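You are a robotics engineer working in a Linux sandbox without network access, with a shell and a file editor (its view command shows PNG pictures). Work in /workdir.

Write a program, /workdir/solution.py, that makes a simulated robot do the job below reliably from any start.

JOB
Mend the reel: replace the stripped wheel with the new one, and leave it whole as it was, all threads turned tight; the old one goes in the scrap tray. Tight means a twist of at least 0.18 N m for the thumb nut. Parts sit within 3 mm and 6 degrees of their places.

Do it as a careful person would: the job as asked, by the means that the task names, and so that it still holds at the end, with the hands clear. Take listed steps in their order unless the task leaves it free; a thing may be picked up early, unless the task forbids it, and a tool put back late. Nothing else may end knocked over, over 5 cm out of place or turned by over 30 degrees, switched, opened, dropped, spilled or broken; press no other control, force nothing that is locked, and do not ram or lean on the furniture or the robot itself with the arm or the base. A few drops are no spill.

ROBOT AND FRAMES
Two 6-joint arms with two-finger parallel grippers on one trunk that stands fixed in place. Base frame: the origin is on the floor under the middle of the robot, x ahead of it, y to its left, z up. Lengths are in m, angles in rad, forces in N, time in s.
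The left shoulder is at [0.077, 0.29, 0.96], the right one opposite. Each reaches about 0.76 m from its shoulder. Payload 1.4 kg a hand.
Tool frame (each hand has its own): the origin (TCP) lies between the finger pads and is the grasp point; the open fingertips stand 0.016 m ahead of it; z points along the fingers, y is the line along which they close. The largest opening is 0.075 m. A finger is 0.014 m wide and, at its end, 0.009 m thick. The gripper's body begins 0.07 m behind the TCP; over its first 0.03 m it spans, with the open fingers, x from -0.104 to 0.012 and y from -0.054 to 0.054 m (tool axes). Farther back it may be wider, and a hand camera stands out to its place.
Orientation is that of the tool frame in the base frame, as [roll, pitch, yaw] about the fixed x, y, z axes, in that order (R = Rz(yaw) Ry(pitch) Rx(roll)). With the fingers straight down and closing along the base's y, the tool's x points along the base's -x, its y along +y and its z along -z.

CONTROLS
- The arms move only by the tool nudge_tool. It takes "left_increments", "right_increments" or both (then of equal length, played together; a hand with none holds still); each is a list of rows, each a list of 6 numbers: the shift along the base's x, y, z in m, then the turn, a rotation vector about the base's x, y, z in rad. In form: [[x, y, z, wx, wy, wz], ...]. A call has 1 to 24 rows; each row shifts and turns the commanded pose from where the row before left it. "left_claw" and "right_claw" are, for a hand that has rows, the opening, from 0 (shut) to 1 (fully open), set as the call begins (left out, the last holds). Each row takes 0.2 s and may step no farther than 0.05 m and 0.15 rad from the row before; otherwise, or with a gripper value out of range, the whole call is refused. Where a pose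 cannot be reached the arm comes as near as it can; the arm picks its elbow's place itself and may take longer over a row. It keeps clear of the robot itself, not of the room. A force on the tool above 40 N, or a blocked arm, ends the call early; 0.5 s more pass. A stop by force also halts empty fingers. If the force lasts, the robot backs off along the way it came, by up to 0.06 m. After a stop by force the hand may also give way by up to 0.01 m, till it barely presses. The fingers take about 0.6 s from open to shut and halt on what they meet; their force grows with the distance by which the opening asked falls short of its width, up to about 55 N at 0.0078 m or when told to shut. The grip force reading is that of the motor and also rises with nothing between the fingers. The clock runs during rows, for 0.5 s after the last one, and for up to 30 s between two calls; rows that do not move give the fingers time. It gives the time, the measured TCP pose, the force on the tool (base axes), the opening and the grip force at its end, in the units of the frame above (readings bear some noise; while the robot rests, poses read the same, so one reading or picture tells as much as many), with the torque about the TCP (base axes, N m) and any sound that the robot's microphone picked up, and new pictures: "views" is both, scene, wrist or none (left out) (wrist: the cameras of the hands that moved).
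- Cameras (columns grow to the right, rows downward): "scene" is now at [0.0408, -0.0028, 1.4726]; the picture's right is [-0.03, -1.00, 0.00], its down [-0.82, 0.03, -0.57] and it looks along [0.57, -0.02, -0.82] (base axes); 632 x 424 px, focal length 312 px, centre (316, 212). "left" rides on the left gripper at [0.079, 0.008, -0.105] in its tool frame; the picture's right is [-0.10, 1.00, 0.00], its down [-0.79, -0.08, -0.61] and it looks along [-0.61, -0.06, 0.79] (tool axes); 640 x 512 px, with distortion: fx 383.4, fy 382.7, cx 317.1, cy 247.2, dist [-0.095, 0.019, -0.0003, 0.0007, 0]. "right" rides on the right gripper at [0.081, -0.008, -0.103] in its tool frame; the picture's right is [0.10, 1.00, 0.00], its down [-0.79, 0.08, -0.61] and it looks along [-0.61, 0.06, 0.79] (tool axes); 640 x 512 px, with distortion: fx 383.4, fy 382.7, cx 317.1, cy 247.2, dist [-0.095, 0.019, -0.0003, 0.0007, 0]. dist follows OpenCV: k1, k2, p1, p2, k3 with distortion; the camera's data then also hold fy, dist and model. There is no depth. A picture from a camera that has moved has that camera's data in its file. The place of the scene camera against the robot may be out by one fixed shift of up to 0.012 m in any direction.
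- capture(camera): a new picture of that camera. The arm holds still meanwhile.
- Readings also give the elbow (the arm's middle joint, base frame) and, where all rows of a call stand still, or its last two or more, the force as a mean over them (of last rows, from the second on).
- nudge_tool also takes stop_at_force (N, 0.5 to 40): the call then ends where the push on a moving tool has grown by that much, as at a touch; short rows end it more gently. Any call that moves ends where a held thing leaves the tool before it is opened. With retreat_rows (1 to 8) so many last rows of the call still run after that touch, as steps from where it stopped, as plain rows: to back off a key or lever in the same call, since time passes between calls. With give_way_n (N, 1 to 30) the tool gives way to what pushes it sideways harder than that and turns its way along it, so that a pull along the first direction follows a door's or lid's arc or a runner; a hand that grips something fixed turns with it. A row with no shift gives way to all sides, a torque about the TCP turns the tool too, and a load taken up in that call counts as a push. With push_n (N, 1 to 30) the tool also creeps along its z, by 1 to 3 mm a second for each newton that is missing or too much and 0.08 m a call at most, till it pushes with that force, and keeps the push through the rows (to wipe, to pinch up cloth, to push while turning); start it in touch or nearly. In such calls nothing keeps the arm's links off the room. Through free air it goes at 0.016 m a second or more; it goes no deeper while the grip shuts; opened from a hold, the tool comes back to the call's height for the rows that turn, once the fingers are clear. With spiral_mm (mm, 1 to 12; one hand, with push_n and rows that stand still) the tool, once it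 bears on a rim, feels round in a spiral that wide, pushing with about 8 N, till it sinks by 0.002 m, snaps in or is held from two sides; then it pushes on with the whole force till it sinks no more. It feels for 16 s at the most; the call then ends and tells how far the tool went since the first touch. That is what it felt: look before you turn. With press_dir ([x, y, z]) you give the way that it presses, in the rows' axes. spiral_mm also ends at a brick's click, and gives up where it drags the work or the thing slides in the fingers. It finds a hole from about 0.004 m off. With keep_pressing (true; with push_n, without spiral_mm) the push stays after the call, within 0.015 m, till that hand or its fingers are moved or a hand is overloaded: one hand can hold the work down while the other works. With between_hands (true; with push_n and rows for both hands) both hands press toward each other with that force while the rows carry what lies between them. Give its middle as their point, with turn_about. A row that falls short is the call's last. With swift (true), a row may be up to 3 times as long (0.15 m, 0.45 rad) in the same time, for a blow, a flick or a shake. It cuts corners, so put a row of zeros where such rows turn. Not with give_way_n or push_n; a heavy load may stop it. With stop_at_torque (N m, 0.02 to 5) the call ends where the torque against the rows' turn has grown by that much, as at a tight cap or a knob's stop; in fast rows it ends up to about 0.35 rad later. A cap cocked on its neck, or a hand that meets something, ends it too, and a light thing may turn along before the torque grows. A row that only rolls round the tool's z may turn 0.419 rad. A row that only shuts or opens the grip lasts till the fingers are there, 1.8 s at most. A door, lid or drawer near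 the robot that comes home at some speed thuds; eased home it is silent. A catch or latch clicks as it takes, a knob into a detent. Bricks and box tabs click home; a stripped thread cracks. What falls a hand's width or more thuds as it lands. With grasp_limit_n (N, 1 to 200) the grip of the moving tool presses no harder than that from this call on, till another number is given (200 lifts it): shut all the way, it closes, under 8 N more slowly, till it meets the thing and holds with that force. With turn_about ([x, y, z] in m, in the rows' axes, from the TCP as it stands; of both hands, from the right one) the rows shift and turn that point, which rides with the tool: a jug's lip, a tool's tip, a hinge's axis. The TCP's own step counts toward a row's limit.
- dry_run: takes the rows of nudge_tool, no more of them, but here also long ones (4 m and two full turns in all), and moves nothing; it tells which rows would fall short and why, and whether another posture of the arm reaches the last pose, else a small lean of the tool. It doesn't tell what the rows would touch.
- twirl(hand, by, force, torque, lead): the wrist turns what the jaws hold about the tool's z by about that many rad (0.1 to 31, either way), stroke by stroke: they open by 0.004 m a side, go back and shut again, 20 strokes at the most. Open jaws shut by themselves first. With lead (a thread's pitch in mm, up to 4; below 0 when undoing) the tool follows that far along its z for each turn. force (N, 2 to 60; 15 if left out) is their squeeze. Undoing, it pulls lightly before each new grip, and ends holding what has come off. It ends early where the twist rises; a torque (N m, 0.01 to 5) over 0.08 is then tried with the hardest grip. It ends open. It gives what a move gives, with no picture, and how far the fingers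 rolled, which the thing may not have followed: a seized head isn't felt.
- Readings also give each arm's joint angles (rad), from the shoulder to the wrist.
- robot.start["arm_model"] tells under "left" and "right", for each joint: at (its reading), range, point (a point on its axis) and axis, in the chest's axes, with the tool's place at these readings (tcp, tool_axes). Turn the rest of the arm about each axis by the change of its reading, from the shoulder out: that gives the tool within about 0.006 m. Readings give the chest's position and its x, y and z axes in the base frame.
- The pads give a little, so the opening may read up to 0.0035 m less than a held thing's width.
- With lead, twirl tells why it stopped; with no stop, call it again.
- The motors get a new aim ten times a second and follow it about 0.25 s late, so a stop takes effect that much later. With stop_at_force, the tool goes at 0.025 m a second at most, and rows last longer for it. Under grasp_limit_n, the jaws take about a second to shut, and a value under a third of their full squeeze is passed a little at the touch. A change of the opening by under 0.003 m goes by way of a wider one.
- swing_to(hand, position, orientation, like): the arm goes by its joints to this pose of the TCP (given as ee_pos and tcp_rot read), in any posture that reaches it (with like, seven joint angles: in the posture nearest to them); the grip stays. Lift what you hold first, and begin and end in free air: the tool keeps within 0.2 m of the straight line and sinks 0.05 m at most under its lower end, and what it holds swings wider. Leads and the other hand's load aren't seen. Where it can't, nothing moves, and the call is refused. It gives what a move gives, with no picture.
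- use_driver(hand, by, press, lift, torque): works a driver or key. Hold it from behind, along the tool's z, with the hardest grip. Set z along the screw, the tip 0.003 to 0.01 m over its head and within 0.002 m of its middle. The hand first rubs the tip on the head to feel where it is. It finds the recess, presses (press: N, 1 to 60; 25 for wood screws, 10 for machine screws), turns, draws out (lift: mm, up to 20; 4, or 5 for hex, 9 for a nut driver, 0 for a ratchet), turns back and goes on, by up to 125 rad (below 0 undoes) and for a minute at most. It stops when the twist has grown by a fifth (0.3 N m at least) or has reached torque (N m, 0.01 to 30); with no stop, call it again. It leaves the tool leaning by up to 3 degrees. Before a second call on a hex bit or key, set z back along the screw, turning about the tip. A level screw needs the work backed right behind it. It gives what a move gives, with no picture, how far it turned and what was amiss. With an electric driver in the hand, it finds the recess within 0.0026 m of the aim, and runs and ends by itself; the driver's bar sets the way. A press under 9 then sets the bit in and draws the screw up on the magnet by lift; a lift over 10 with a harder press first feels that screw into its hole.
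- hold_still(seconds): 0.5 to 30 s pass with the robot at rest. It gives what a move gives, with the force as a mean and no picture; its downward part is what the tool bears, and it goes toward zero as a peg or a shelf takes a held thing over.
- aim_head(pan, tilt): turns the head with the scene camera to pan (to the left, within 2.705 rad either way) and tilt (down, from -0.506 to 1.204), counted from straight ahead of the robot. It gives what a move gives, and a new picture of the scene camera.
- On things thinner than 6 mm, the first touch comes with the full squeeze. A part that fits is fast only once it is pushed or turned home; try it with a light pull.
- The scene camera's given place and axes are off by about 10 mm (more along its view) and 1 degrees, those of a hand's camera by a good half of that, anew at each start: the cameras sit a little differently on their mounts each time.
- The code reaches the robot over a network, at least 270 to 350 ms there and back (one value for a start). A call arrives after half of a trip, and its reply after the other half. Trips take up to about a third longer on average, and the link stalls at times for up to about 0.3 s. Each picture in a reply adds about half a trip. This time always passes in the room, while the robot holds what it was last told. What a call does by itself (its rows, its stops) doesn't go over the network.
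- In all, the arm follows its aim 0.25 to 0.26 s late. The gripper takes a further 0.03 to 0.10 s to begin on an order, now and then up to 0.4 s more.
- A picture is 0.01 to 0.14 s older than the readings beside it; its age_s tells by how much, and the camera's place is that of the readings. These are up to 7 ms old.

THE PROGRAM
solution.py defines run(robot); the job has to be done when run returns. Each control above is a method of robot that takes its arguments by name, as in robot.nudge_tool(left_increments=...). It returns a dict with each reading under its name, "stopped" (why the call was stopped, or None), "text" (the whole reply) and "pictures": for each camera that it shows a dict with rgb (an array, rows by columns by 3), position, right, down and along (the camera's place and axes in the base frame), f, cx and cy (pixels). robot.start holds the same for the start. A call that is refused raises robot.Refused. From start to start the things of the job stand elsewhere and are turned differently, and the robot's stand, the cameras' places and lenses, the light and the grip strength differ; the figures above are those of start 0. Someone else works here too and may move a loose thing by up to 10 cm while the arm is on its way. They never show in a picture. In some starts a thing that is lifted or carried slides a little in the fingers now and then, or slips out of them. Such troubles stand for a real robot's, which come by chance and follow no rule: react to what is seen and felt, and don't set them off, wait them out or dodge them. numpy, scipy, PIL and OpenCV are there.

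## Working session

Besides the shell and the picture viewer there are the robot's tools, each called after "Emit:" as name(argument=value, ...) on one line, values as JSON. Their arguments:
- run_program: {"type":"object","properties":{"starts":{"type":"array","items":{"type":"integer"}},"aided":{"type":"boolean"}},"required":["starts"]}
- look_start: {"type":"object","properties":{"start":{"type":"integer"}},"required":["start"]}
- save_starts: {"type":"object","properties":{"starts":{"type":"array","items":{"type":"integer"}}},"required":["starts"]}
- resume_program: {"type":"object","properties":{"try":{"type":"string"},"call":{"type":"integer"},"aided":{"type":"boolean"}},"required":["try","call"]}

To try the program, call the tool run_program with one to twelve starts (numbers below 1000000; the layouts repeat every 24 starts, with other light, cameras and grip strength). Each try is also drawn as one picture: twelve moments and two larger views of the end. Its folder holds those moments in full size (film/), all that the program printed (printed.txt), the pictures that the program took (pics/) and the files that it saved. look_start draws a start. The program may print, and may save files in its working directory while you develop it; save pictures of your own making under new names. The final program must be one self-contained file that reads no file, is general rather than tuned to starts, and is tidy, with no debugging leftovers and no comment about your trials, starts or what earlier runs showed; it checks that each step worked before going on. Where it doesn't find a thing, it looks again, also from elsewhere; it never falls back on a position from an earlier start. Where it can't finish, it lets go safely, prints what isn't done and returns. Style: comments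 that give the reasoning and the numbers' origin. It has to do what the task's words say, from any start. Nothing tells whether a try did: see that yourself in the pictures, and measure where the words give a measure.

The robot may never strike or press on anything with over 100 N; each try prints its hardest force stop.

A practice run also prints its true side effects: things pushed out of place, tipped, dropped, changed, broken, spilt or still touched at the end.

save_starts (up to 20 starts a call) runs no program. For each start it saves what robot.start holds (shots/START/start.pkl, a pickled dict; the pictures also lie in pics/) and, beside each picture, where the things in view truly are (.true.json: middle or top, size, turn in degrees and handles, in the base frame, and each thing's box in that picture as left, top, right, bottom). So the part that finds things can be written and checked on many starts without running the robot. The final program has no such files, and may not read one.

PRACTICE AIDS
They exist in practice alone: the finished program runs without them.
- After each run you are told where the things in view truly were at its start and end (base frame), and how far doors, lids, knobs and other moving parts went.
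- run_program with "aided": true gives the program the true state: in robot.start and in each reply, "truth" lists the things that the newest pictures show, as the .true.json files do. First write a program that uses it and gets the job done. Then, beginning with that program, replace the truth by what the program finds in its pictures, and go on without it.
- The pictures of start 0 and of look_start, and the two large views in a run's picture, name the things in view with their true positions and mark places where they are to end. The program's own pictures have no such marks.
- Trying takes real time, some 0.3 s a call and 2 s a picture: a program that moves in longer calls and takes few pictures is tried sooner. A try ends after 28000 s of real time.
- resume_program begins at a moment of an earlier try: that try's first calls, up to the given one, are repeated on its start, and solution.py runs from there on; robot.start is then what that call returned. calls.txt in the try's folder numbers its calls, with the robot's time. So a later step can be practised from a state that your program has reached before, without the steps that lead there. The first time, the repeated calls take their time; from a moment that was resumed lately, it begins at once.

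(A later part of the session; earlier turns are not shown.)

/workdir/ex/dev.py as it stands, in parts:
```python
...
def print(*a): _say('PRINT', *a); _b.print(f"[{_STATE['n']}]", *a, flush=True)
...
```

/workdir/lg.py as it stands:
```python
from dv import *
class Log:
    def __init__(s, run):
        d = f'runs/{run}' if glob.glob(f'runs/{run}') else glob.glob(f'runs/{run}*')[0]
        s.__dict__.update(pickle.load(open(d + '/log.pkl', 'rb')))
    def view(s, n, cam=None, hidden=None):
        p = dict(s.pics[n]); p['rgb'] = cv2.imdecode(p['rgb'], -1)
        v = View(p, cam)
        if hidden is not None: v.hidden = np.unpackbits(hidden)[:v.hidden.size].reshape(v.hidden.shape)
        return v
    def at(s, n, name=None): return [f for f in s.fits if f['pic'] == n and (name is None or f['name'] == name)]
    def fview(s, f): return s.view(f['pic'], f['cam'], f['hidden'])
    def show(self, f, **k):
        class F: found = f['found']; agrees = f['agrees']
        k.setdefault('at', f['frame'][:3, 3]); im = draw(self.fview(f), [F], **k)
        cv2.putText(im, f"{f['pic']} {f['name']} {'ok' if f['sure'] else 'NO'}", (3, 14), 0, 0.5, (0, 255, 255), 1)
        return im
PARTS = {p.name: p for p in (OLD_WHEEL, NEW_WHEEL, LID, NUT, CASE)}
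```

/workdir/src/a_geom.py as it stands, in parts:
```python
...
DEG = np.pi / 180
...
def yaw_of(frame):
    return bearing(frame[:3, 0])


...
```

```bash
cd /workdir; cat > t42.py <<'EOF'
from lg import *
import os, sys
for d in sorted(glob.glob(f'runs/{sys.argv[1]}_start*')):
    L = Log(d[5:]); name = 'new wheel'
    fs = [f for f in L.fits if f['name'] == name and f['sure'] and name in f['truth']]
    jig = fs[0]['jig']; case0 = [f for f in L.fits if 'truth' in f and 'reel lid' in f['truth']][0]['truth']['reel lid']['yaw']
    w = lambda a: (a + 10) % 20 - 10
    print(f'{d[5:]:14s} jig {yaw_of(jig)/DEG - 90 - case0:.1f} err', ' '.join(f"{w(yaw_of(f['frame']) / DEG - f['truth'][name]['yaw']):3.0f}" for f in fs), '| true', ' '.join(f"{w(f['truth'][name]['yaw'] - case0):3.0f}" for f in fs))
EOF
python t42.py 030; awk '/set_on_post/{c++} c==1' runs/030_start1056/log.txt | grep -v "plate ok" | head -24 | cut -c1-170
```

```text
030_start1051  jig 1.3 err   1   1   0   0  -3   1   1  -0 | true  -7  -7  -7  -7   2   2   6   7
030_start1052  jig 0.2 err   0   0   0  -0  -1  -1  -1  -2  -1  -1  -1  -0 | true   6   6   6   7  -4   1   1   1   1   1   1   1
030_start1053  jig 0.3 err   0   0   0   0  -2  -3  -1 | true  -9  -9  -9  -9   7   4   4
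030_start1054  jig -0.1 err  -1  -1  -1  -1  -1  -1  -1 | true   1   1   1   1   4   1   1
030_start1055  jig -1.8 err  -2  -3  -2  -3  -3  -2  -2  -2 | true  -8  -8  -8  -8  -6   0   0   0
030_start1056  jig -0.7 err  -1  -1  -1  -1   4  -1   4  -2  -2  -2 | true   9   9   9   9   6   6 -10 -10 -10   9
030_start1057  jig -0.3 err  -0  -0  -0  -1  -1  -1  -2 | true   0   0   0   0   9   1   1
030_start1058  jig -0.3 err  -2  -2  -2  -2   3  -2  -2  -2  -1 | true -10 -10 -10 -10  -3  -3  -4  -4  -5
030_start1059  jig 0.7 err  -0  -0  -0  -1   0   1   0   0 | true   4   4   4   4  -1   0   0   0
030_start1060  jig 0.9 err   0   0   0   0   0  -0  -0  -0 | true  -6  -6  -6  -6  -7   1   1   1
030_start1061  jig -0.2 err  -1  -1  -1  -1  -0   0  -1 | true   2   2   2   2   5  -2  -2
030_start1062  jig 0.7 err   1   0   0   1   1   0   0 | true  -5  -5  -5  -6 -10   0  -1
[ 241  535.2] set_on_post 0.662
[ 242  540.0]       mv r 18 by[-54.9  205.73  54.49] err[-0.23 -1.42  0.03] [0.04 0.17 0.03] w22.7 tw-0.06 
[ 242  540.0] line_up 0.816 [0. 0. 0.] 0.001
[ 243  540.0]     fit new wheel      ok  n48 sh0.53 st1.2 at[-0.71 -5.84 86.66] tilt[0.69 0.14] d[-0.31  0.22  0.06]  T[491.  25. 838.] y156 t1
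[ 243  540.0]     fit new wheel      ok  n65 sh0.71 st1.3 at[ 0.49 -5.28 85.64] tilt[1.35 0.96] d[ 0.89  0.77 -0.96] WIDE T[491.  25. 838.] y156 t1
[ 243  540.0]     fit case           ok  n48 sh0.84 st0.6 at[-0.26 -0.94  0.02] tilt[-0.  0.] d[-0.18  0.18  0.02]  T[500.  29. 785.] y-88 t0
[ 244  543.4]       mv r  3 by[-1.11  3.52 -2.72] err[-0.66  0.53 -0.68] [-0.13  0.17 -0.12] w22.1 tw-0.07 
[ 245  545.1]       mv r  3 by[ 0.66 -0.53 -3.32] err[0.16 0.75 3.33] [-0.09 -0.01  0.02] w22.1 tw-0.05 
[ 246  546.8]       mv r  3 by[-0.16 -0.75 -3.33] err[1.25 0.71 0.51] [ 0.01 -0.24 -0.1 ] w22.1 tw-0.03 
[ 247  548.5]       mv r  3 by[-1.25 -0.71 -0.51] err[-1.05  0.58 -1.42] [0.14 0.31 0.02] w22.1 tw-0.04 
[ 248  550.2]       mv r  3 by[ 1.05 -0.58  1.42] err[2.68 3.1  2.77] [ 0.75 -0.64  0.02] w22.1 tw-0.04 
[ 249  550.2]     fit new wheel      ok  n46 sh0.52 st1.3 at[ 2.49  1.92 81.4 ] tilt[-0.32 -0.41] d[0.1  0.21 0.19]  T[493.  32. 834.] y160 t1
[ 249  550.2]     fit new wheel      ok  n69 sh0.77 st0.4 at[ 2.87  2.15 81.17] tilt[-0.25 -0.2 ] d[ 0.48  0.44 -0.04] WIDE T[493.  32. 834.] y160 t1
[ 249  550.2]     fit case           ok  n54 sh0.83 st0.8 at[-0.23 -1.01  0.03] tilt[ 0. -0.] d[ 0.04 -0.07  0.03]  T[500.  29. 785.] y-88 t0
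[ 250  553.2]       mv r  3 by[-2.98 -3.07  1.85] err[ 0.61  1.43 -2.15] [-0.01  0.05  0.05] w22.1 tw-0.02 
[ 251  555.0]       mv r  3 by[-0.61 -1.43 -1.85] err[0.21 0.42 0.76] [-0.09  0.15  0.02] w22.1 tw-0.02 
[ 252  555.0]     fit new wheel      ok  n70 sh0.78 st0.4 at[ 0.12 -0.77 79.58] tilt[0.16 0.04] d[ 0.09 -0.03 -0.06]  T[490.  30. 832.] y160 t1
[ 252  555.0]     fit case           ok  n45 sh0.80 st0.7 at[-0.34 -1.02  0.03] tilt[ 0. -0.] d[-0.11 -0.    0.03]  T[500.  29. 785.] y-88 t0
[ 252  555.0] lower [491.  36. 800.] 0.008
[ 253  557.7]       mv r  4 by[-0.54 -0.27 -8.  ] err[-0.47 -0.65 -1.17] [ 0.07 -0.04 -0.03] w22.1 tw0.02 contact
[ 254  559.6]       mv r  4 by[ 0.47  0.65 -8.  ] err[-0.52 -0.5  -1.12] [-0.08  0.24 -0.01] w22.1 tw0.02 contact
[ 255  561.5]       mv r  4 by[ 0.52  0.5  -8.  ] err[-0.39 -0.18  0.98] [ 0.09  0.06 -0.01] w22.1 tw-0.03 contact
[ 256  563.5]       mv r  4 by[ 0.39  0.18 -8.  ] err[-0.21 -0.17 -1.74] [ 0.11 -0.02 -0.04] w22.1 tw0.02 contact
[ 257  565.5]       mv r  4 by[ 0.21  0.17 -8.  ] err[-0.3  -0.27  0.14] [ 0.12 -0.01 -0.07] w22.1 tw-0.01 contact
```

```bash
cd /workdir && ls && wc -l src/*.py && cat build.sh && cat src/f_job.py
```

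```text
D.pkl
ba1.py
build.sh
cal.py
cal2.py
cal3.py
camu.py
cs5.pkl
dv.py
e1.py
e2.py
e3.py
e4.py
e5.py
ed.py
ex
fing.pkl
fing.py
fing2.py
fr.pkl
fr.py
kin.py
lg.py
lib.py
lib_old.py
meas.py
mont.py
ms.py
o.png
o0.txt
o1.txt
o2.txt
o5.pkl
old
pics
rows.npy
runs
shots
sol_dev015.py
sol_dev018.py
sol_dev019.py
solution.py
src
src_015
src_019
src_021
src_026
src_027
src_028
src_029
start0
t1.py
t10.py
t11.py
t12.py
t13.py
t14.py
t15.py
t16.py
t17.py
t18.py
t19.py
t2.py
t20.py
t21.py
t22.py
t23.py
t24.py
t25.py
t26.py
t27.py
t28.py
t29.py
t3.py
t30.py
t31.py
t32.py
t33.py
t34.py
t35.py
t36.py
t37.py
t38.py
t39.py
t4.py
t40.py
t41.py
t42.py
t5.py
t6.py
t7.py
t8.py
t9.py
tab.py
tmp.png
v
v.png
   185 src/a_geom.py
   247 src/b_vision.py
   340 src/c_models.py
   320 src/d_arm.py
   150 src/e_bench.py
   866 src/f_job.py
  2108 total
#!/bin/bash
cd /workdir; cat src/[a-z]_*.py > lib.py
if [ "$1" = final ]; then cp lib.py solution.py; else cat lib.py ex/dev.py > solution.py; fi
# ------------------------------------------------------------------------------ the job

HOVER = 105 * MM  # height of the pinch at which a held part clears the stud by 10 mm
SEATED = 2 * MM  # a part that stops higher than this above its seat is held up
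LOW_HOVER = 40 * MM  # above a grip on the bench: clears every loose thing
GRIP_FORCE, FIRM_GRIP = 30.0, 45.0  # N; the pads slip on the nut at about 0.5 and 0.75 N m, which spares the thread
SCREWING_LEAN = 15 * DEG  # with this lean the wrist stands over the pinch, and turning leaves the arm still
TIGHT = 0.35  # N m above the reading in free turning: the 0.18 asked for, and room for the reading's noise
CLEARING_TURN = 50 * DEG  # a nut jammed on the start of its thread runs out again after this turn in
ODD_LEANS = np.arange(-36, 43, 6) * DEG  # leaning farther, the gripper's body or its camera meets the bench
HEAD_VIEWS = ((-0.1, 0.95), (0.3, 0.9), (-0.5, 0.9), (0.0, 0.75))  # pan and tilt: ahead, left, right, farther


class Hold:
    """A part in a hand: its pose in the tool frame, as expected at the grasp and as last seen."""

    def __init__(self, arm, part, expected, covariance):
        self.arm, self.part, self.expected, self.covariance = arm, part, expected, covariance
        self.local, self.count = expected, 0
        self.felt = np.zeros(3)  # by how much touch has shown the camera to be out

    @property
    def frame(self):
        return self.arm.tool @ self.local

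    @property
    def lean(self):
        return np.arctan2(-self.local[0, 2], -self.local[2, 2])

    def tool_for(self, place, yaw):
        """The tool's pose, facing yaw, that stands the part upright at a place."""
        part = levelled(self.frame)
        part = swung(part, wrapped(yaw - facing(part @ inverse(self.local))) * UP, part[:3, 3])
        return pose(part[:3, :3], place) @ inverse(self.local)


def facing(tool):
    """The bearing toward which the fingers lean, read off the line along which they close."""
    return bearing(tool[:3, 1]) - np.pi / 2


class Job:
    """What is known of the bench, and the steps of the work."""

    def __init__(self, robot):
        self.robot = robot
        self.arms = [Arm(robot, side) for side in ("right", "left")]
        self.hands = list(self.arms)  # those that know where they are
        self.jig, self.survey, self.tray, self.hold = None, None, None, None
        self.stack = {}  # what sits on the jig, with its pose
        self.laid = {}  # what has been put down on the bench, with the pose that it was left in
        self.astray = None  # a part that is not where it should be, and where it was last
        self.found = None, None  # such a part and its place, once it is seen to stand on the bench
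        self.scrapped, self.tight = False, False

    # ---------------------------------------------------------------- looking

    def above(self, place, height):
        return np.r_[place[:2], self.jig[2, 3] + height]

    @property
    def post(self):
        return self.stack[CASE][:3, 3]

    def height_of(self, frame):
        return frame[2, 3] - self.jig[2, 3]

    def nearest_hands(self, *places):
        return sorted(self.hands, key=lambda arm: sum(np.linalg.norm(arm.shoulder - place) for place in places))

    def stand_clear(self, arm, out=0.0):
        """Puts a hand beside its shoulder, out of the head camera's view of the bench."""
        sign = np.sign(arm.shoulder[1])
        goal = pose(turn(0.3 * sign * UP) @ FINGERS_DOWN, [0.25 - out, (0.38 + out) * sign, 1.0])
        if arm.miss(goal) > 15 * MM:
            self.travel(arm, goal)

    def make_way_for(self, arm):
        for other in self.arms:
            if other is not arm:
                self.stand_clear(other)

    def look_over_bench(self, attempt=0):
        """A picture from the head with both arms aside; later attempts look from other angles."""
        for arm in self.arms:
            self.stand_clear(arm, out=0.03 * min(attempt, 2))
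        pan, tilt = HEAD_VIEWS[attempt % len(HEAD_VIEWS)]
        picture = self.robot.aim_head(pan=pan, tilt=tilt)["pictures"]["scene"]
        if self.jig is None:
            self.jig = Survey(picture, 0.75).find_jig()  # a usual bench's height, to start the fit from
        if self.jig is not None:
            hands = [carry(arm.tool, hand_points(arm.opening)) for arm in self.arms]
            self.survey = Survey(picture, self.jig[2, 3], hands)
            self.survey.build_heights(self.jig)

    def seek(self, name, finder):
        """Looks from the head, from one angle after another, until finder gives something."""
        for attempt in range(len(HEAD_VIEWS)):
            self.look_over_bench(attempt)
            found = finder()
            if found is not None:
                return found
        raise Trouble(f"the {name} is not to be seen")

    def find_reel(self):
        self.seek("reel's plate", lambda: self.jig)
        self.stack = {part: self.jig @ upright(part.seat * UP) for part in (CASE, OLD_WHEEL, LID, NUT)}
        for arm in self.arms[::-1]:
            if not self.get_bearings(arm):
                print(f"The {arm.side} hand's camera does not find the plate; going on without that hand.")
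                self.hands.remove(arm)
            self.stand_clear(arm)

    def others(self, part=None):
        held = [(self.hold.part, self.hold.frame)] if self.hold else []
        return [(other, frame) for other, frame in [*self.stack.items(), *held] if other is not part]

    def look(self, arm):
        """A picture from the hand. Where it shows the plate, that tells where the hand truly is."""
        view = arm.look()
        if view.shows(view.project(carry(self.jig, PLATE.rim(None).points))).mean() > 0.2:
            fit = find_plate(view, self.jig, 2 * arm.doubt + spread(1.5 * MM, 0.5 * DEG), arm.tool[:3, 3],
                             self.others())
            if fit.sure:
                arm.correct(self.jig @ inverse(fit.frame) @ arm.tool, fit.covariance + spread(0.1 * MM, 0.05 * DEG))
                view.frame, view.fixed = arm.tool @ arm.seat, True
        return view

    def get_bearings(self, arm):
        """Finds how the hand's camera sits, and then the plate, from far enough back to see it whole."""
        picture = self.robot.start["pictures"][arm.side]
        arm.seat, fit = find_seat(picture, arm.side, self.robot.start[arm.side + "_width"])
        way = (self.post - arm.shoulder) * [1, 1, 0]
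        for height, back, swing in ((0.19, 0.07, 0), (0.2, 0.11, 0.4), (0.16, 0.05, -0.4)):
            yaw = bearing(way) + swing
            point = self.above(self.post - heading(yaw) * max(back, np.linalg.norm(way) - 0.41), height)
            self.travel(arm, grip_pose(point, yaw, 10 * DEG))
            if fit.share < 0.7:
                arm.seat, fit = find_seat(arm.capture(), arm.side, arm.opening)
            if fit.share >= 0.7 and self.look(arm).fixed:
                return True
        return False

    def see_reel(self, view):
        """The reel sits loose in the jig and shifts by a millimetre or two; follows it by its rim."""
        part = LID if LID in self.stack else CASE
        guess = self.jig @ upright(part.seat * UP)
        guess[:2, 3] = self.stack[part][:2, 3]
        fit = part.find(view, guess, spread([2 * MM, 2 * MM, 0.15 * MM], 0.1 * DEG), self.others(part))
        if fit.sure:
            for frame in self.stack.values():
                frame[:2, 3] = fit.frame[:2, 3]
        return fit.sure

    def see_on_post(self, view, part, height):
        """Fits a part that is on the post at about this height."""
        guess = pose(self.stack.get(part, self.jig)[:3, :3], self.above(self.post, height))
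        yaw = 20 * DEG if part.toothed else 0.1 * DEG
        return part.find(view, guess, spread([0.3 * MM, 0.3 * MM, 3 * MM], [1 * DEG, 1 * DEG, yaw]), self.others(part))

    def see_held(self, view):
        """Measures how the part sits in the fingers; it may have slid or turned between the pads."""
        hold, tool = self.hold, self.hold.arm.tool
        axes, pinch = np.kron(np.eye(2), tool[:3, :3]), hold.arm.pinch
        guess = tool @ hold.expected
        fit = hold.part.find(view, guess, axes @ hold.covariance @ axes.T, pivot=pinch)
        if not fit.sure or fit.count < 0.85 * hold.count or fit.strain > 3.5:
            loose = spread([3.5 * MM, 0.3 * MM, 3.5 * MM], [1 * DEG, 12 * DEG, 1 * DEG], tool[:3, :3])
            loose[3:, 3:] += hold.part.toothed * np.outer(guess[:3, 2], guess[:3, 2]) * TOOTH ** 2
            starts = [swung(guess, angle * DEG * tool[:3, 1], pinch) for angle in range(-30, 31, 6)]
            wide = hold.part.find(view, guess, loose, pivot=pinch, starts=starts)
            if wide.sure and wide.count > fit.count + (-2 if fit.strain > 3.5 else 3):
                fit = wide
                hold.expected = inverse(tool) @ fit.frame
                hold.covariance = axes.T @ fit.covariance @ axes + spread(0.3 * MM, 0.5 * DEG)
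        if fit.sure:
            hold.local, hold.count = shifted(inverse(tool) @ fit.frame, hold.felt), fit.count
        return fit.sure

    # ---------------------------------------------------------------- planning and travel

    def travel(self, arm, goal):
        """Goes straight to a pose, but over whatever stands in the way."""
        hold = self.hold if self.hold and self.hold.arm is arm else None
        poses = arm.way_to(goal, 14 * MM if hold else 25 * MM)
        if self.survey:
            points = hand_points(arm.opening)
            if hold:
                points = np.r_[points, carry(hold.local, np.r_[hold.part.hull, hold.part.hull * [0.5, 0.5, 1]])]
            lacks = np.array([max(6 * MM - self.survey.headroom(carry(frame, points)), 0) for frame in poses])
            lifts = ndimage.maximum_filter1d(lacks, 5)
            poses = [shifted(frame, lift * UP) for frame, lift in zip([arm.tool, *poses], [lifts[0], *lifts])]
            poses += line(poses[-1], goal, 10 * MM) if lifts[-1] > 0 else []
        arm.run(poses)

    def yaw_at(self, arm, part, place, lean, on_bench=True):
        """A yaw at which the hand can hold a part that stands at a place, and lift it; None if none."""
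        point = place + part.grip * UP
        high = point + LOW_HOVER * UP if on_bench else self.above(point, HOVER)
        for swing in (0, 25, -25, 50, -50, 75, -75):
            yaw = bearing(place - arm.shoulder) + swing * DEG
            low = grip_pose(point, yaw, lean)
            points = carry(low, hand_points(part.width + JAW_ROOM))
            fingers = np.linalg.norm(points - point, axis=1) < 0.06
            clear = self.survey.headroom(points[~fingers]) > 10 * MM
            if clear and (not on_bench or self.survey.headroom(points[fingers]) > -1 * MM):
                if arm.reaches(low) and arm.reaches(grip_pose(high, yaw, lean)):
                    return yaw
                if swing == 0 and lean > 10 * DEG:
                    return None  # leaning straight away from the shoulder reaches farthest
        return None

    def grips(self, part, place, on_post):
        """The ways to take a part: arm, lean and yaw, the nearer arm and the usual lean first."""
        for lean in np.array([15, 20, 10, 25, 30, 5, 35, 40]) * DEG:
            for arm in self.nearest_hands(self.post, place):
                yaw = self.yaw_at(arm, part, place, lean, not on_post)
                if yaw is not None:
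                    yield arm, lean, yaw

    def places_on_bench(self, arm, part, lean, near):
        """Free places, each with a yaw, at which the hand can put a part down."""
        places = self.survey.free_places(part.radius, near)
        for place in places[np.linalg.norm((places - arm.shoulder)[:, :2], axis=1) < 0.46 + 0.22 * lean][:120:3]:
            yaw = self.yaw_at(arm, part, place, lean)
            if yaw is not None:
                yield place, yaw

    def pose_in_tray(self, arm, lean):
        """A tool pose that puts a wheel on the tray's floor, tipped a little if it is far to reach."""
        room = TRAY_INSIDE - OLD_WHEEL.radius - 10 * MM
        toward = unit((carry(inverse(self.tray), arm.shoulder) * [1, 1, 0]))
        for tip, share in ((0, 0), (0, 0.6), (0, 1), (10, 0.6), (10, 1), (20, 1)):
            place = carry(self.tray, share * room * toward / np.abs(toward).max() + TRAY_FLOOR * UP)
            height = OLD_WHEEL.grip * np.cos(tip * DEG) + OLD_WHEEL.radius * np.sin(tip * DEG)
            for swing in (0, 20, -20):
                low = grip_pose(place + height * UP, bearing(place - arm.shoulder) + swing * DEG, lean + tip * DEG)
                points = carry(low, hand_points(OLD_WHEEL.width + JAW_ROOM))
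                body = points[np.linalg.norm(points - carry(low, PINCH), axis=1) > 0.06]
                within_reach = arm.reaches(low) and arm.reaches(shifted(low, LOW_HOVER * UP))
                if within_reach and self.survey.headroom(body) > 10 * MM:
                    return low
        return None

    def errand(self, arm, part, lean):
        """The way to put a part, held with this lean, where it is wanted next; None if out of reach."""
        if part is OLD_WHEEL:
            put, where = self.set_in_tray, self.pose_in_tray(arm, lean)
        elif self.scrapped:
            put, where = self.set_on_post, self.yaw_at(arm, part, self.above(self.post, part.seat), lean, False)
        else:
            put, where = self.set_on_bench, next(self.places_on_bench(arm, part, lean, self.post), None)
        return None if where is None else partial(put, where)

    def route(self, part, place, on_post):
        """A grip and an errand for a part; if no one grip serves, it goes by way of a place on the bench."""
        for arm, lean, yaw in self.grips(part, place, on_post):
            errand = self.errand(arm, part, lean)
            if errand:
                return arm, lean, yaw, errand
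        goal = self.tray[:3, 3] if part is OLD_WHEEL else self.post
< truncated lines 370-690 >
...rouble("the thumb nut does not come tight")

    # ---------------------------------------------------------------- parts gone astray

    def look_at(self, point, distance, swing):
        """A picture from a hand whose fingers point at something from this far; None if out of reach."""
        leans = np.array([10, 25, 40]) * DEG
        for turned, arm, lean in product((swing, swing / 2, 0), self.nearest_hands(point), leans):
            goal = backed(grip_pose(point, bearing(point - arm.shoulder) + turned, lean), distance)
            if arm.reaches(goal) and self.survey.headroom(carry(goal, hand_points(FULL_OPENING))) > 10 * MM:
                self.make_way_for(arm)
                self.travel(arm, goal)
                arm.open(FULL_OPENING)
                return self.look(arm)
        return None

    def locate(self, part, place):
        """The fit of a part that lies any way up near a place, and the last view of it.

        One view may suggest a wrong pose, so that one is taken which views from three sides bear out best.
        """
        views, fits, point = [], [], self.above(place, 30 * MM)
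        for distance, swing in ((0.13, 0), (0.09, -0.7), (0.09, 0.7)):
            view = self.look_at(point, distance, swing)
            if view:
                views.append(view)
                fits += part.fits_round(view, self.above(point, 0))[:4]
            if not fits:
                return None
            point = part.middle_of(fits[0].frame)
        fit, support = max((part.through(views, fit) for fit in fits), key=lambda result: sum(result[1]))
        # Another round thing in the hand's shadow may match half of an outline, some 30 points.
        return (fit, views[-1]) if np.mean(support) > 37 else None

    def likely_places(self, part, last):
        """Where the head sees its colour, where it was last, the post and the tray; then from other angles."""
        tried = []
        for attempt in range(len(HEAD_VIEWS)):
            self.look_over_bench(attempt)
            tray = self.survey.find_slab(TRAY)
            self.tray = self.tray if tray is None else tray
            spot = self.survey.find_part(part, [(place, 0.05) for place in [self.post, *tried]])
            for place in (spot, last, self.post, None if tray is None else tray[:3, 3]):
                if place is not None and all(np.linalg.norm((place - other)[:2]) > 0.04 for other in tried):
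                    tried.append(place)
                    yield place

    def lies_in_tray(self, frame):
        if self.tray is None:
            return False
        points = carry(inverse(self.tray) @ frame, OLD_WHEEL.hull)
        return np.abs(points[:, :2]).max() < TRAY.xs[1] + 3 * MM and points[:, 2].min() < TRAY.top / 2

    def track_down(self):
        """Finds a part that has gone astray, and brings it to where the usual steps can take it from."""
        part, last = self.astray
        sightings = (self.locate(part, place) for place in self.likely_places(part, last))
        fit, view = next(filter(None, sightings), (None, None))
        if fit is None:
            raise Trouble(f"the {part.name} is not to be found")
        frame = fit.frame
        place, height, stands = frame[:3, 3], self.height_of(frame), tilt_of(frame) < 7 * DEG
        self.survey.build_heights(self.jig, [carry(frame, 1.15 * part.hull)])
        if stands and np.linalg.norm((place - self.post)[:2]) < 5 * MM and height < STUD_TOP - 2.5 * MM:
            self.stack[part] = pose(levelled(frame)[:3, :3], self.above(self.post, height))
            self.see_reel(view)
            self.follow_on_post(view, part, height)
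        elif part is OLD_WHEEL and self.lies_in_tray(frame):
            self.scrapped = True
        elif stands and height < 7 * MM and self.route(part, self.above(place, 0), False):
            self.found = part, self.above(place, 0)
        else:
            return self.salvage(part, fit)
        self.astray = None

    def odd_grips(self, part, frame):
        """The ways to take a part as it lies, each with the lean that will stand it most nearly upright."""
        self.survey.build_heights(self.jig, [carry(frame, 1.15 * part.hull)], self.stack, self.tray)
        sunk = min(carry(frame, part.hull)[:, 2].min() - self.jig[2, 3], 0)  # the bench is no higher than its foot
        obstacles = np.r_[self.survey.tops_round(frame[:3, 3]) + sunk * UP, carry(frame, part.bulk)]
        plans = []
        for handle, yaw, lean in product(range(len(part.handles)), np.arange(0, 360, 10) * DEG, ODD_LEANS):
            local = inverse(grip_pose(np.zeros(3), yaw, lean)) @ frame
            if abs(local[1, 2]) > np.sin(7 * DEG):  # the jaws have to close square to its axis
                continue
            tilts = np.abs(wrapped(np.arctan2(-local[0, 2], -local[2, 2]) - ODD_LEANS))
            cost, last_lean = 30, lean  # at the worst it is only carried into the open, lying as it does
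            for stage, (rest, leeway) in enumerate(part.rests):
                off = np.abs(tilts - rest)
                if off.min() < leeway and (rest == 0 or rest + leeway < tilt_of(frame) - 10 * DEG):
                    cost, last_lean = 10 * stage + 3 * off.min() / leeway, ODD_LEANS[off.argmin()]
                    break
            cost += abs(lean - 10 * DEG) + 3 * abs(local[1, 2]) + handle / 2  # an easy, square, usual grip is best
            plans.append((cost, handle, yaw, lean, last_lean))
        for _, handle, yaw, lean, last_lean in sorted(plans):
            height, _, width = part.handles[handle]
            # Held a little high, a low part keeps the fingertips off the bench.
            tools = (grip_pose(carry(frame, height * UP) + lift * UP, yaw, lean) for lift in (0, 2.5 * MM, 5 * MM))
            tool = next((tool for tool in tools if not strikes(carry(inverse(tool), obstacles), width)), None)
            for arm in self.nearest_hands(frame[:3, 3]) if tool is not None else ():
                if all(arm.reaches(goal) for goal in (tool, backed(tool, 60 * MM), shifted(tool, 60 * MM * UP))):
                    yield arm, handle, tool, last_lean

    def odd_setting(self, arm, part, local, lean):
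        """A tool pose with this lean that sets a part, held at local, down on a free place; None if none.

        Best is a place where the hand can lean both ways, should the part need turning once more.
        """
        def serves(tool):
            clear = self.survey.headroom(carry(tool, hand_points(part.width + JAW_ROOM))) > -1 * MM
            return clear and arm.reaches(tool) and arm.reaches(shifted(tool, LOW_HOVER * UP))

        places = self.survey.free_places(part.radius + 10 * MM, self.above([0.38, arm.shoulder[1] / 2], 0))
        swings = np.array([75, -75, 105, -105, 40, -40, 0]) * DEG  # the wrist leans back farthest side-on
        for later_leans, place, swing in product((ODD_LEANS[[0, -1]], ()), places[:80:4], swings):
            yaw = bearing(place - arm.shoulder) + swing
            tool = grip_pose(place, yaw, lean)
            tool = shifted(tool, (place[2] - carry(tool @ local, part.hull)[:, 2].min()) * UP)
            if all(map(serves, [*(grip_pose(place + 20 * MM * UP, yaw, later) for later in later_leans), tool])):
                return tool
        return None

    def salvage(self, part, fit):
        """Takes a part however it lies, and sets it down in the open, as near upright as the wrist allows."""
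        frame = fit.frame
        for arm, handle, tool, lean in islice(self.odd_grips(part, frame), 30):
            if self.odd_setting(arm, part, inverse(tool) @ frame, lean) is not None:
                break
        else:
            raise Trouble(f"the {part.name} lies so that no hand can take it")
        self.make_way_for(arm)
        height, _, width = part.handles[handle]
        self.travel(arm, shifted(backed(tool, 60 * MM), 40 * MM * UP))
        for distance in (60 * MM, 25 * MM, 8 * MM):
            if distance == 25 * MM:
                arm.open(width + JAW_ROOM)
            arm.go(backed(tool, distance), 8 * MM)
            view = self.look(arm)
            fit, support = part.through([view], fit)
            # From the side that the grip calls for it may show too few edges; then its colour has to do.
            if not any(support) and view.share_of(part.colour, carry(frame, part.bulk))[0] < 0.3:
                raise Trouble(f"the {part.name} is not where it was")
            tool, frame = shifted(tool, carry(fit.frame, height * UP) - carry(frame, height * UP)), fit.frame
        arm.run(line(arm.tool, tool, 4 * MM), free=False)
        self.close_on(arm, part, fit, handle=handle)
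        near_post = np.linalg.norm((frame[:3, 3] - self.post)[:2]) < 0.1
        lowest = carry(frame, part.hull)[:, 2].min() - self.jig[2, 3]
        arm.rise(max((STUD_TOP + 10 * MM if near_post else LOW_HOVER) - lowest, 15 * MM), 12 * MM)
        self.see_held(self.look(arm))
        self.set_down_oddly(lean)

    def set_down_oddly(self, lean):
        """Puts the held part down with the tool at this lean; how it has come to lie is seen afterwards."""
        hold = self.hold
        arm, part = hold.arm, hold.part
        goal = self.odd_setting(arm, part, hold.local, lean)
        if goal is None:
            raise Trouble(f"there is no room on the bench for the {part.name}")
        self.travel(arm, shifted(goal, LOW_HOVER * UP))
        self.see_held(self.look(arm))
        goal = shifted(goal, (self.jig[2, 3] - carry(goal @ hold.local, part.hull)[:, 2].min()) * UP)
        arm.go(shifted(goal, 6 * MM * UP), 10 * MM)
        arm.lower(goal, beyond=6 * MM)
        self.astray = part, hold.frame[:3, 3]
        self.let_go()
        arm.go(backed(arm.tool, 25 * MM), 8 * MM)
        arm.rise(LOW_HOVER, LOW_HOVER)

    # ---------------------------------------------------------------- the steps

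    def move(self, part):
        """Brings a part from wherever it is to where it is wanted next."""
        if part is OLD_WHEEL:
            self.tray = self.seek("scrap tray", lambda: self.survey.find_slab(TRAY))
        else:
            self.look_over_bench()
        on_post = part in self.stack
        if on_post and part is NUT:
            self.unscrew()
            return self.park()
        if on_post:
            place = self.stack[part][:3, 3]
        else:
            place = self.found[1] if self.found[0] is part else self.survey.find_part(part, [(self.post, 0.06)])
            last = self.laid[part][:3, 3] if part in self.laid else place
            self.found, self.astray = (None, None), (part, last)  # until it is in the hand
            if place is None:
                raise Trouble(f"the {part.name} is not to be seen on the bench")
            self.survey.build_heights(self.jig, [carry(upright(place), part.hull * [1.15, 1.15, 1])])
        route = self.route(part, place, on_post)
        if route is None:
            raise Trouble(f"no hand can bring the {part.name} to its place")
        arm, lean, yaw, errand = route
        if on_post:
            self.take_from_post(arm, part, yaw, lean)
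        else:
            self.take_from_bench(arm, part, place, yaw, lean)
            self.astray = None
        errand()

    def park(self):
        """Puts what is in the hand down on the bench."""
        hold = self.hold
        spot = next(self.places_on_bench(hold.arm, hold.part, hold.lean, self.post), None)
        if spot is None:
            self.set_down_oddly(hold.lean.clip(ODD_LEANS[0], ODD_LEANS[-1]))
        else:
            self.set_on_bench(spot)

    def back_off(self):
        """After a trouble: notes a part that has left the hand, and lifts the hands out of harm's way."""
        hold = self.hold
        if hold and (hold.part in self.stack or not hold.arm.holds()):
            self.astray = hold.part, hold.frame[:3, 3]
            self.stack.pop(hold.part, None)
            self.let_go()
        for arm in self.arms:
            if not self.hold and arm.opening < 30 * MM:
                arm.release(44 * MM)
            near_post = np.linalg.norm((arm.pinch - self.post)[:2]) < 0.07
            short = self.jig[2, 3] + (HOVER if near_post else LOW_HOVER + LID.grip) - arm.pinch[2]
            if short > 5 * MM:
                arm.rise(short, 12 * MM)

    def next_step(self):
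        """Does what the present state calls for; a part that sits too high on the post is taken off again."""
        top = max(self.stack, key=lambda part: part.seat)
        perched = self.height_of(self.stack[top]) - top.seat > (THREAD + 2 * MM if top is NUT else 1.5 * MM)
        if self.hold:
            self.park()
        elif self.astray:
            self.track_down()
        elif OLD_WHEEL in self.stack or perched:
            self.move(top)
        elif not self.scrapped:
            self.move(OLD_WHEEL)
        elif top is not NUT:
            self.move({CASE: NEW_WHEEL, NEW_WHEEL: LID, LID: NUT}[top])
        else:
            self.screw_down()

    def attempt(self, *steps):
        """Takes steps until one goes wrong, and tells whether all went well."""
        try:
            for step in steps:
                step()
        except (Trouble, self.robot.Refused) as trouble:
            print(f"Trouble: {trouble}.")
            return False
        return True

    def mend(self):
        """Takes step after step until the nut is tight, or the troubles have become too many."""
        troubles, all_well = 0, True
        if not self.attempt(self.find_reel):
            return
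        for _ in range(60):  # eight steps do the job; the rest is for what goes wrong
            if self.tight or troubles > 15:
                break
            all_well = self.attempt(*(() if all_well else (self.back_off,)), self.next_step)
            troubles += not all_well

    def wind_up(self):
        """Leaves the hands empty and clear, and tells what is not done."""
        if self.stack and not self.tight:
            self.attempt(self.back_off)
        if self.hold and not self.attempt(self.park) and self.hold:
            # With no place to go to, it is eased down onto whatever lies below.
            arm = self.hold.arm
            self.attempt(lambda: arm.lower(shifted(arm.tool, -self.height_of(self.hold.frame) * UP)))
            self.attempt(self.let_go, self.back_off)
        for arm in self.arms:
            self.attempt(partial(self.stand_clear, arm))
        fitted = NEW_WHEEL in self.stack
        undone = [step for step, done in (("scrapping the stripped wheel", self.scrapped),
                                          ("fitting the new wheel", fitted),
                                          ("closing the lid over it", fitted and LID in self.stack),
                                          ("tightening the thumb nut", self.tight)) if not done]
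        print("Not done: " + ", ".join(undone) + "." if undone else "The reel is mended.")


def run(robot):
    job = Job(robot)
    job.mend()
    job.wind_up()
```

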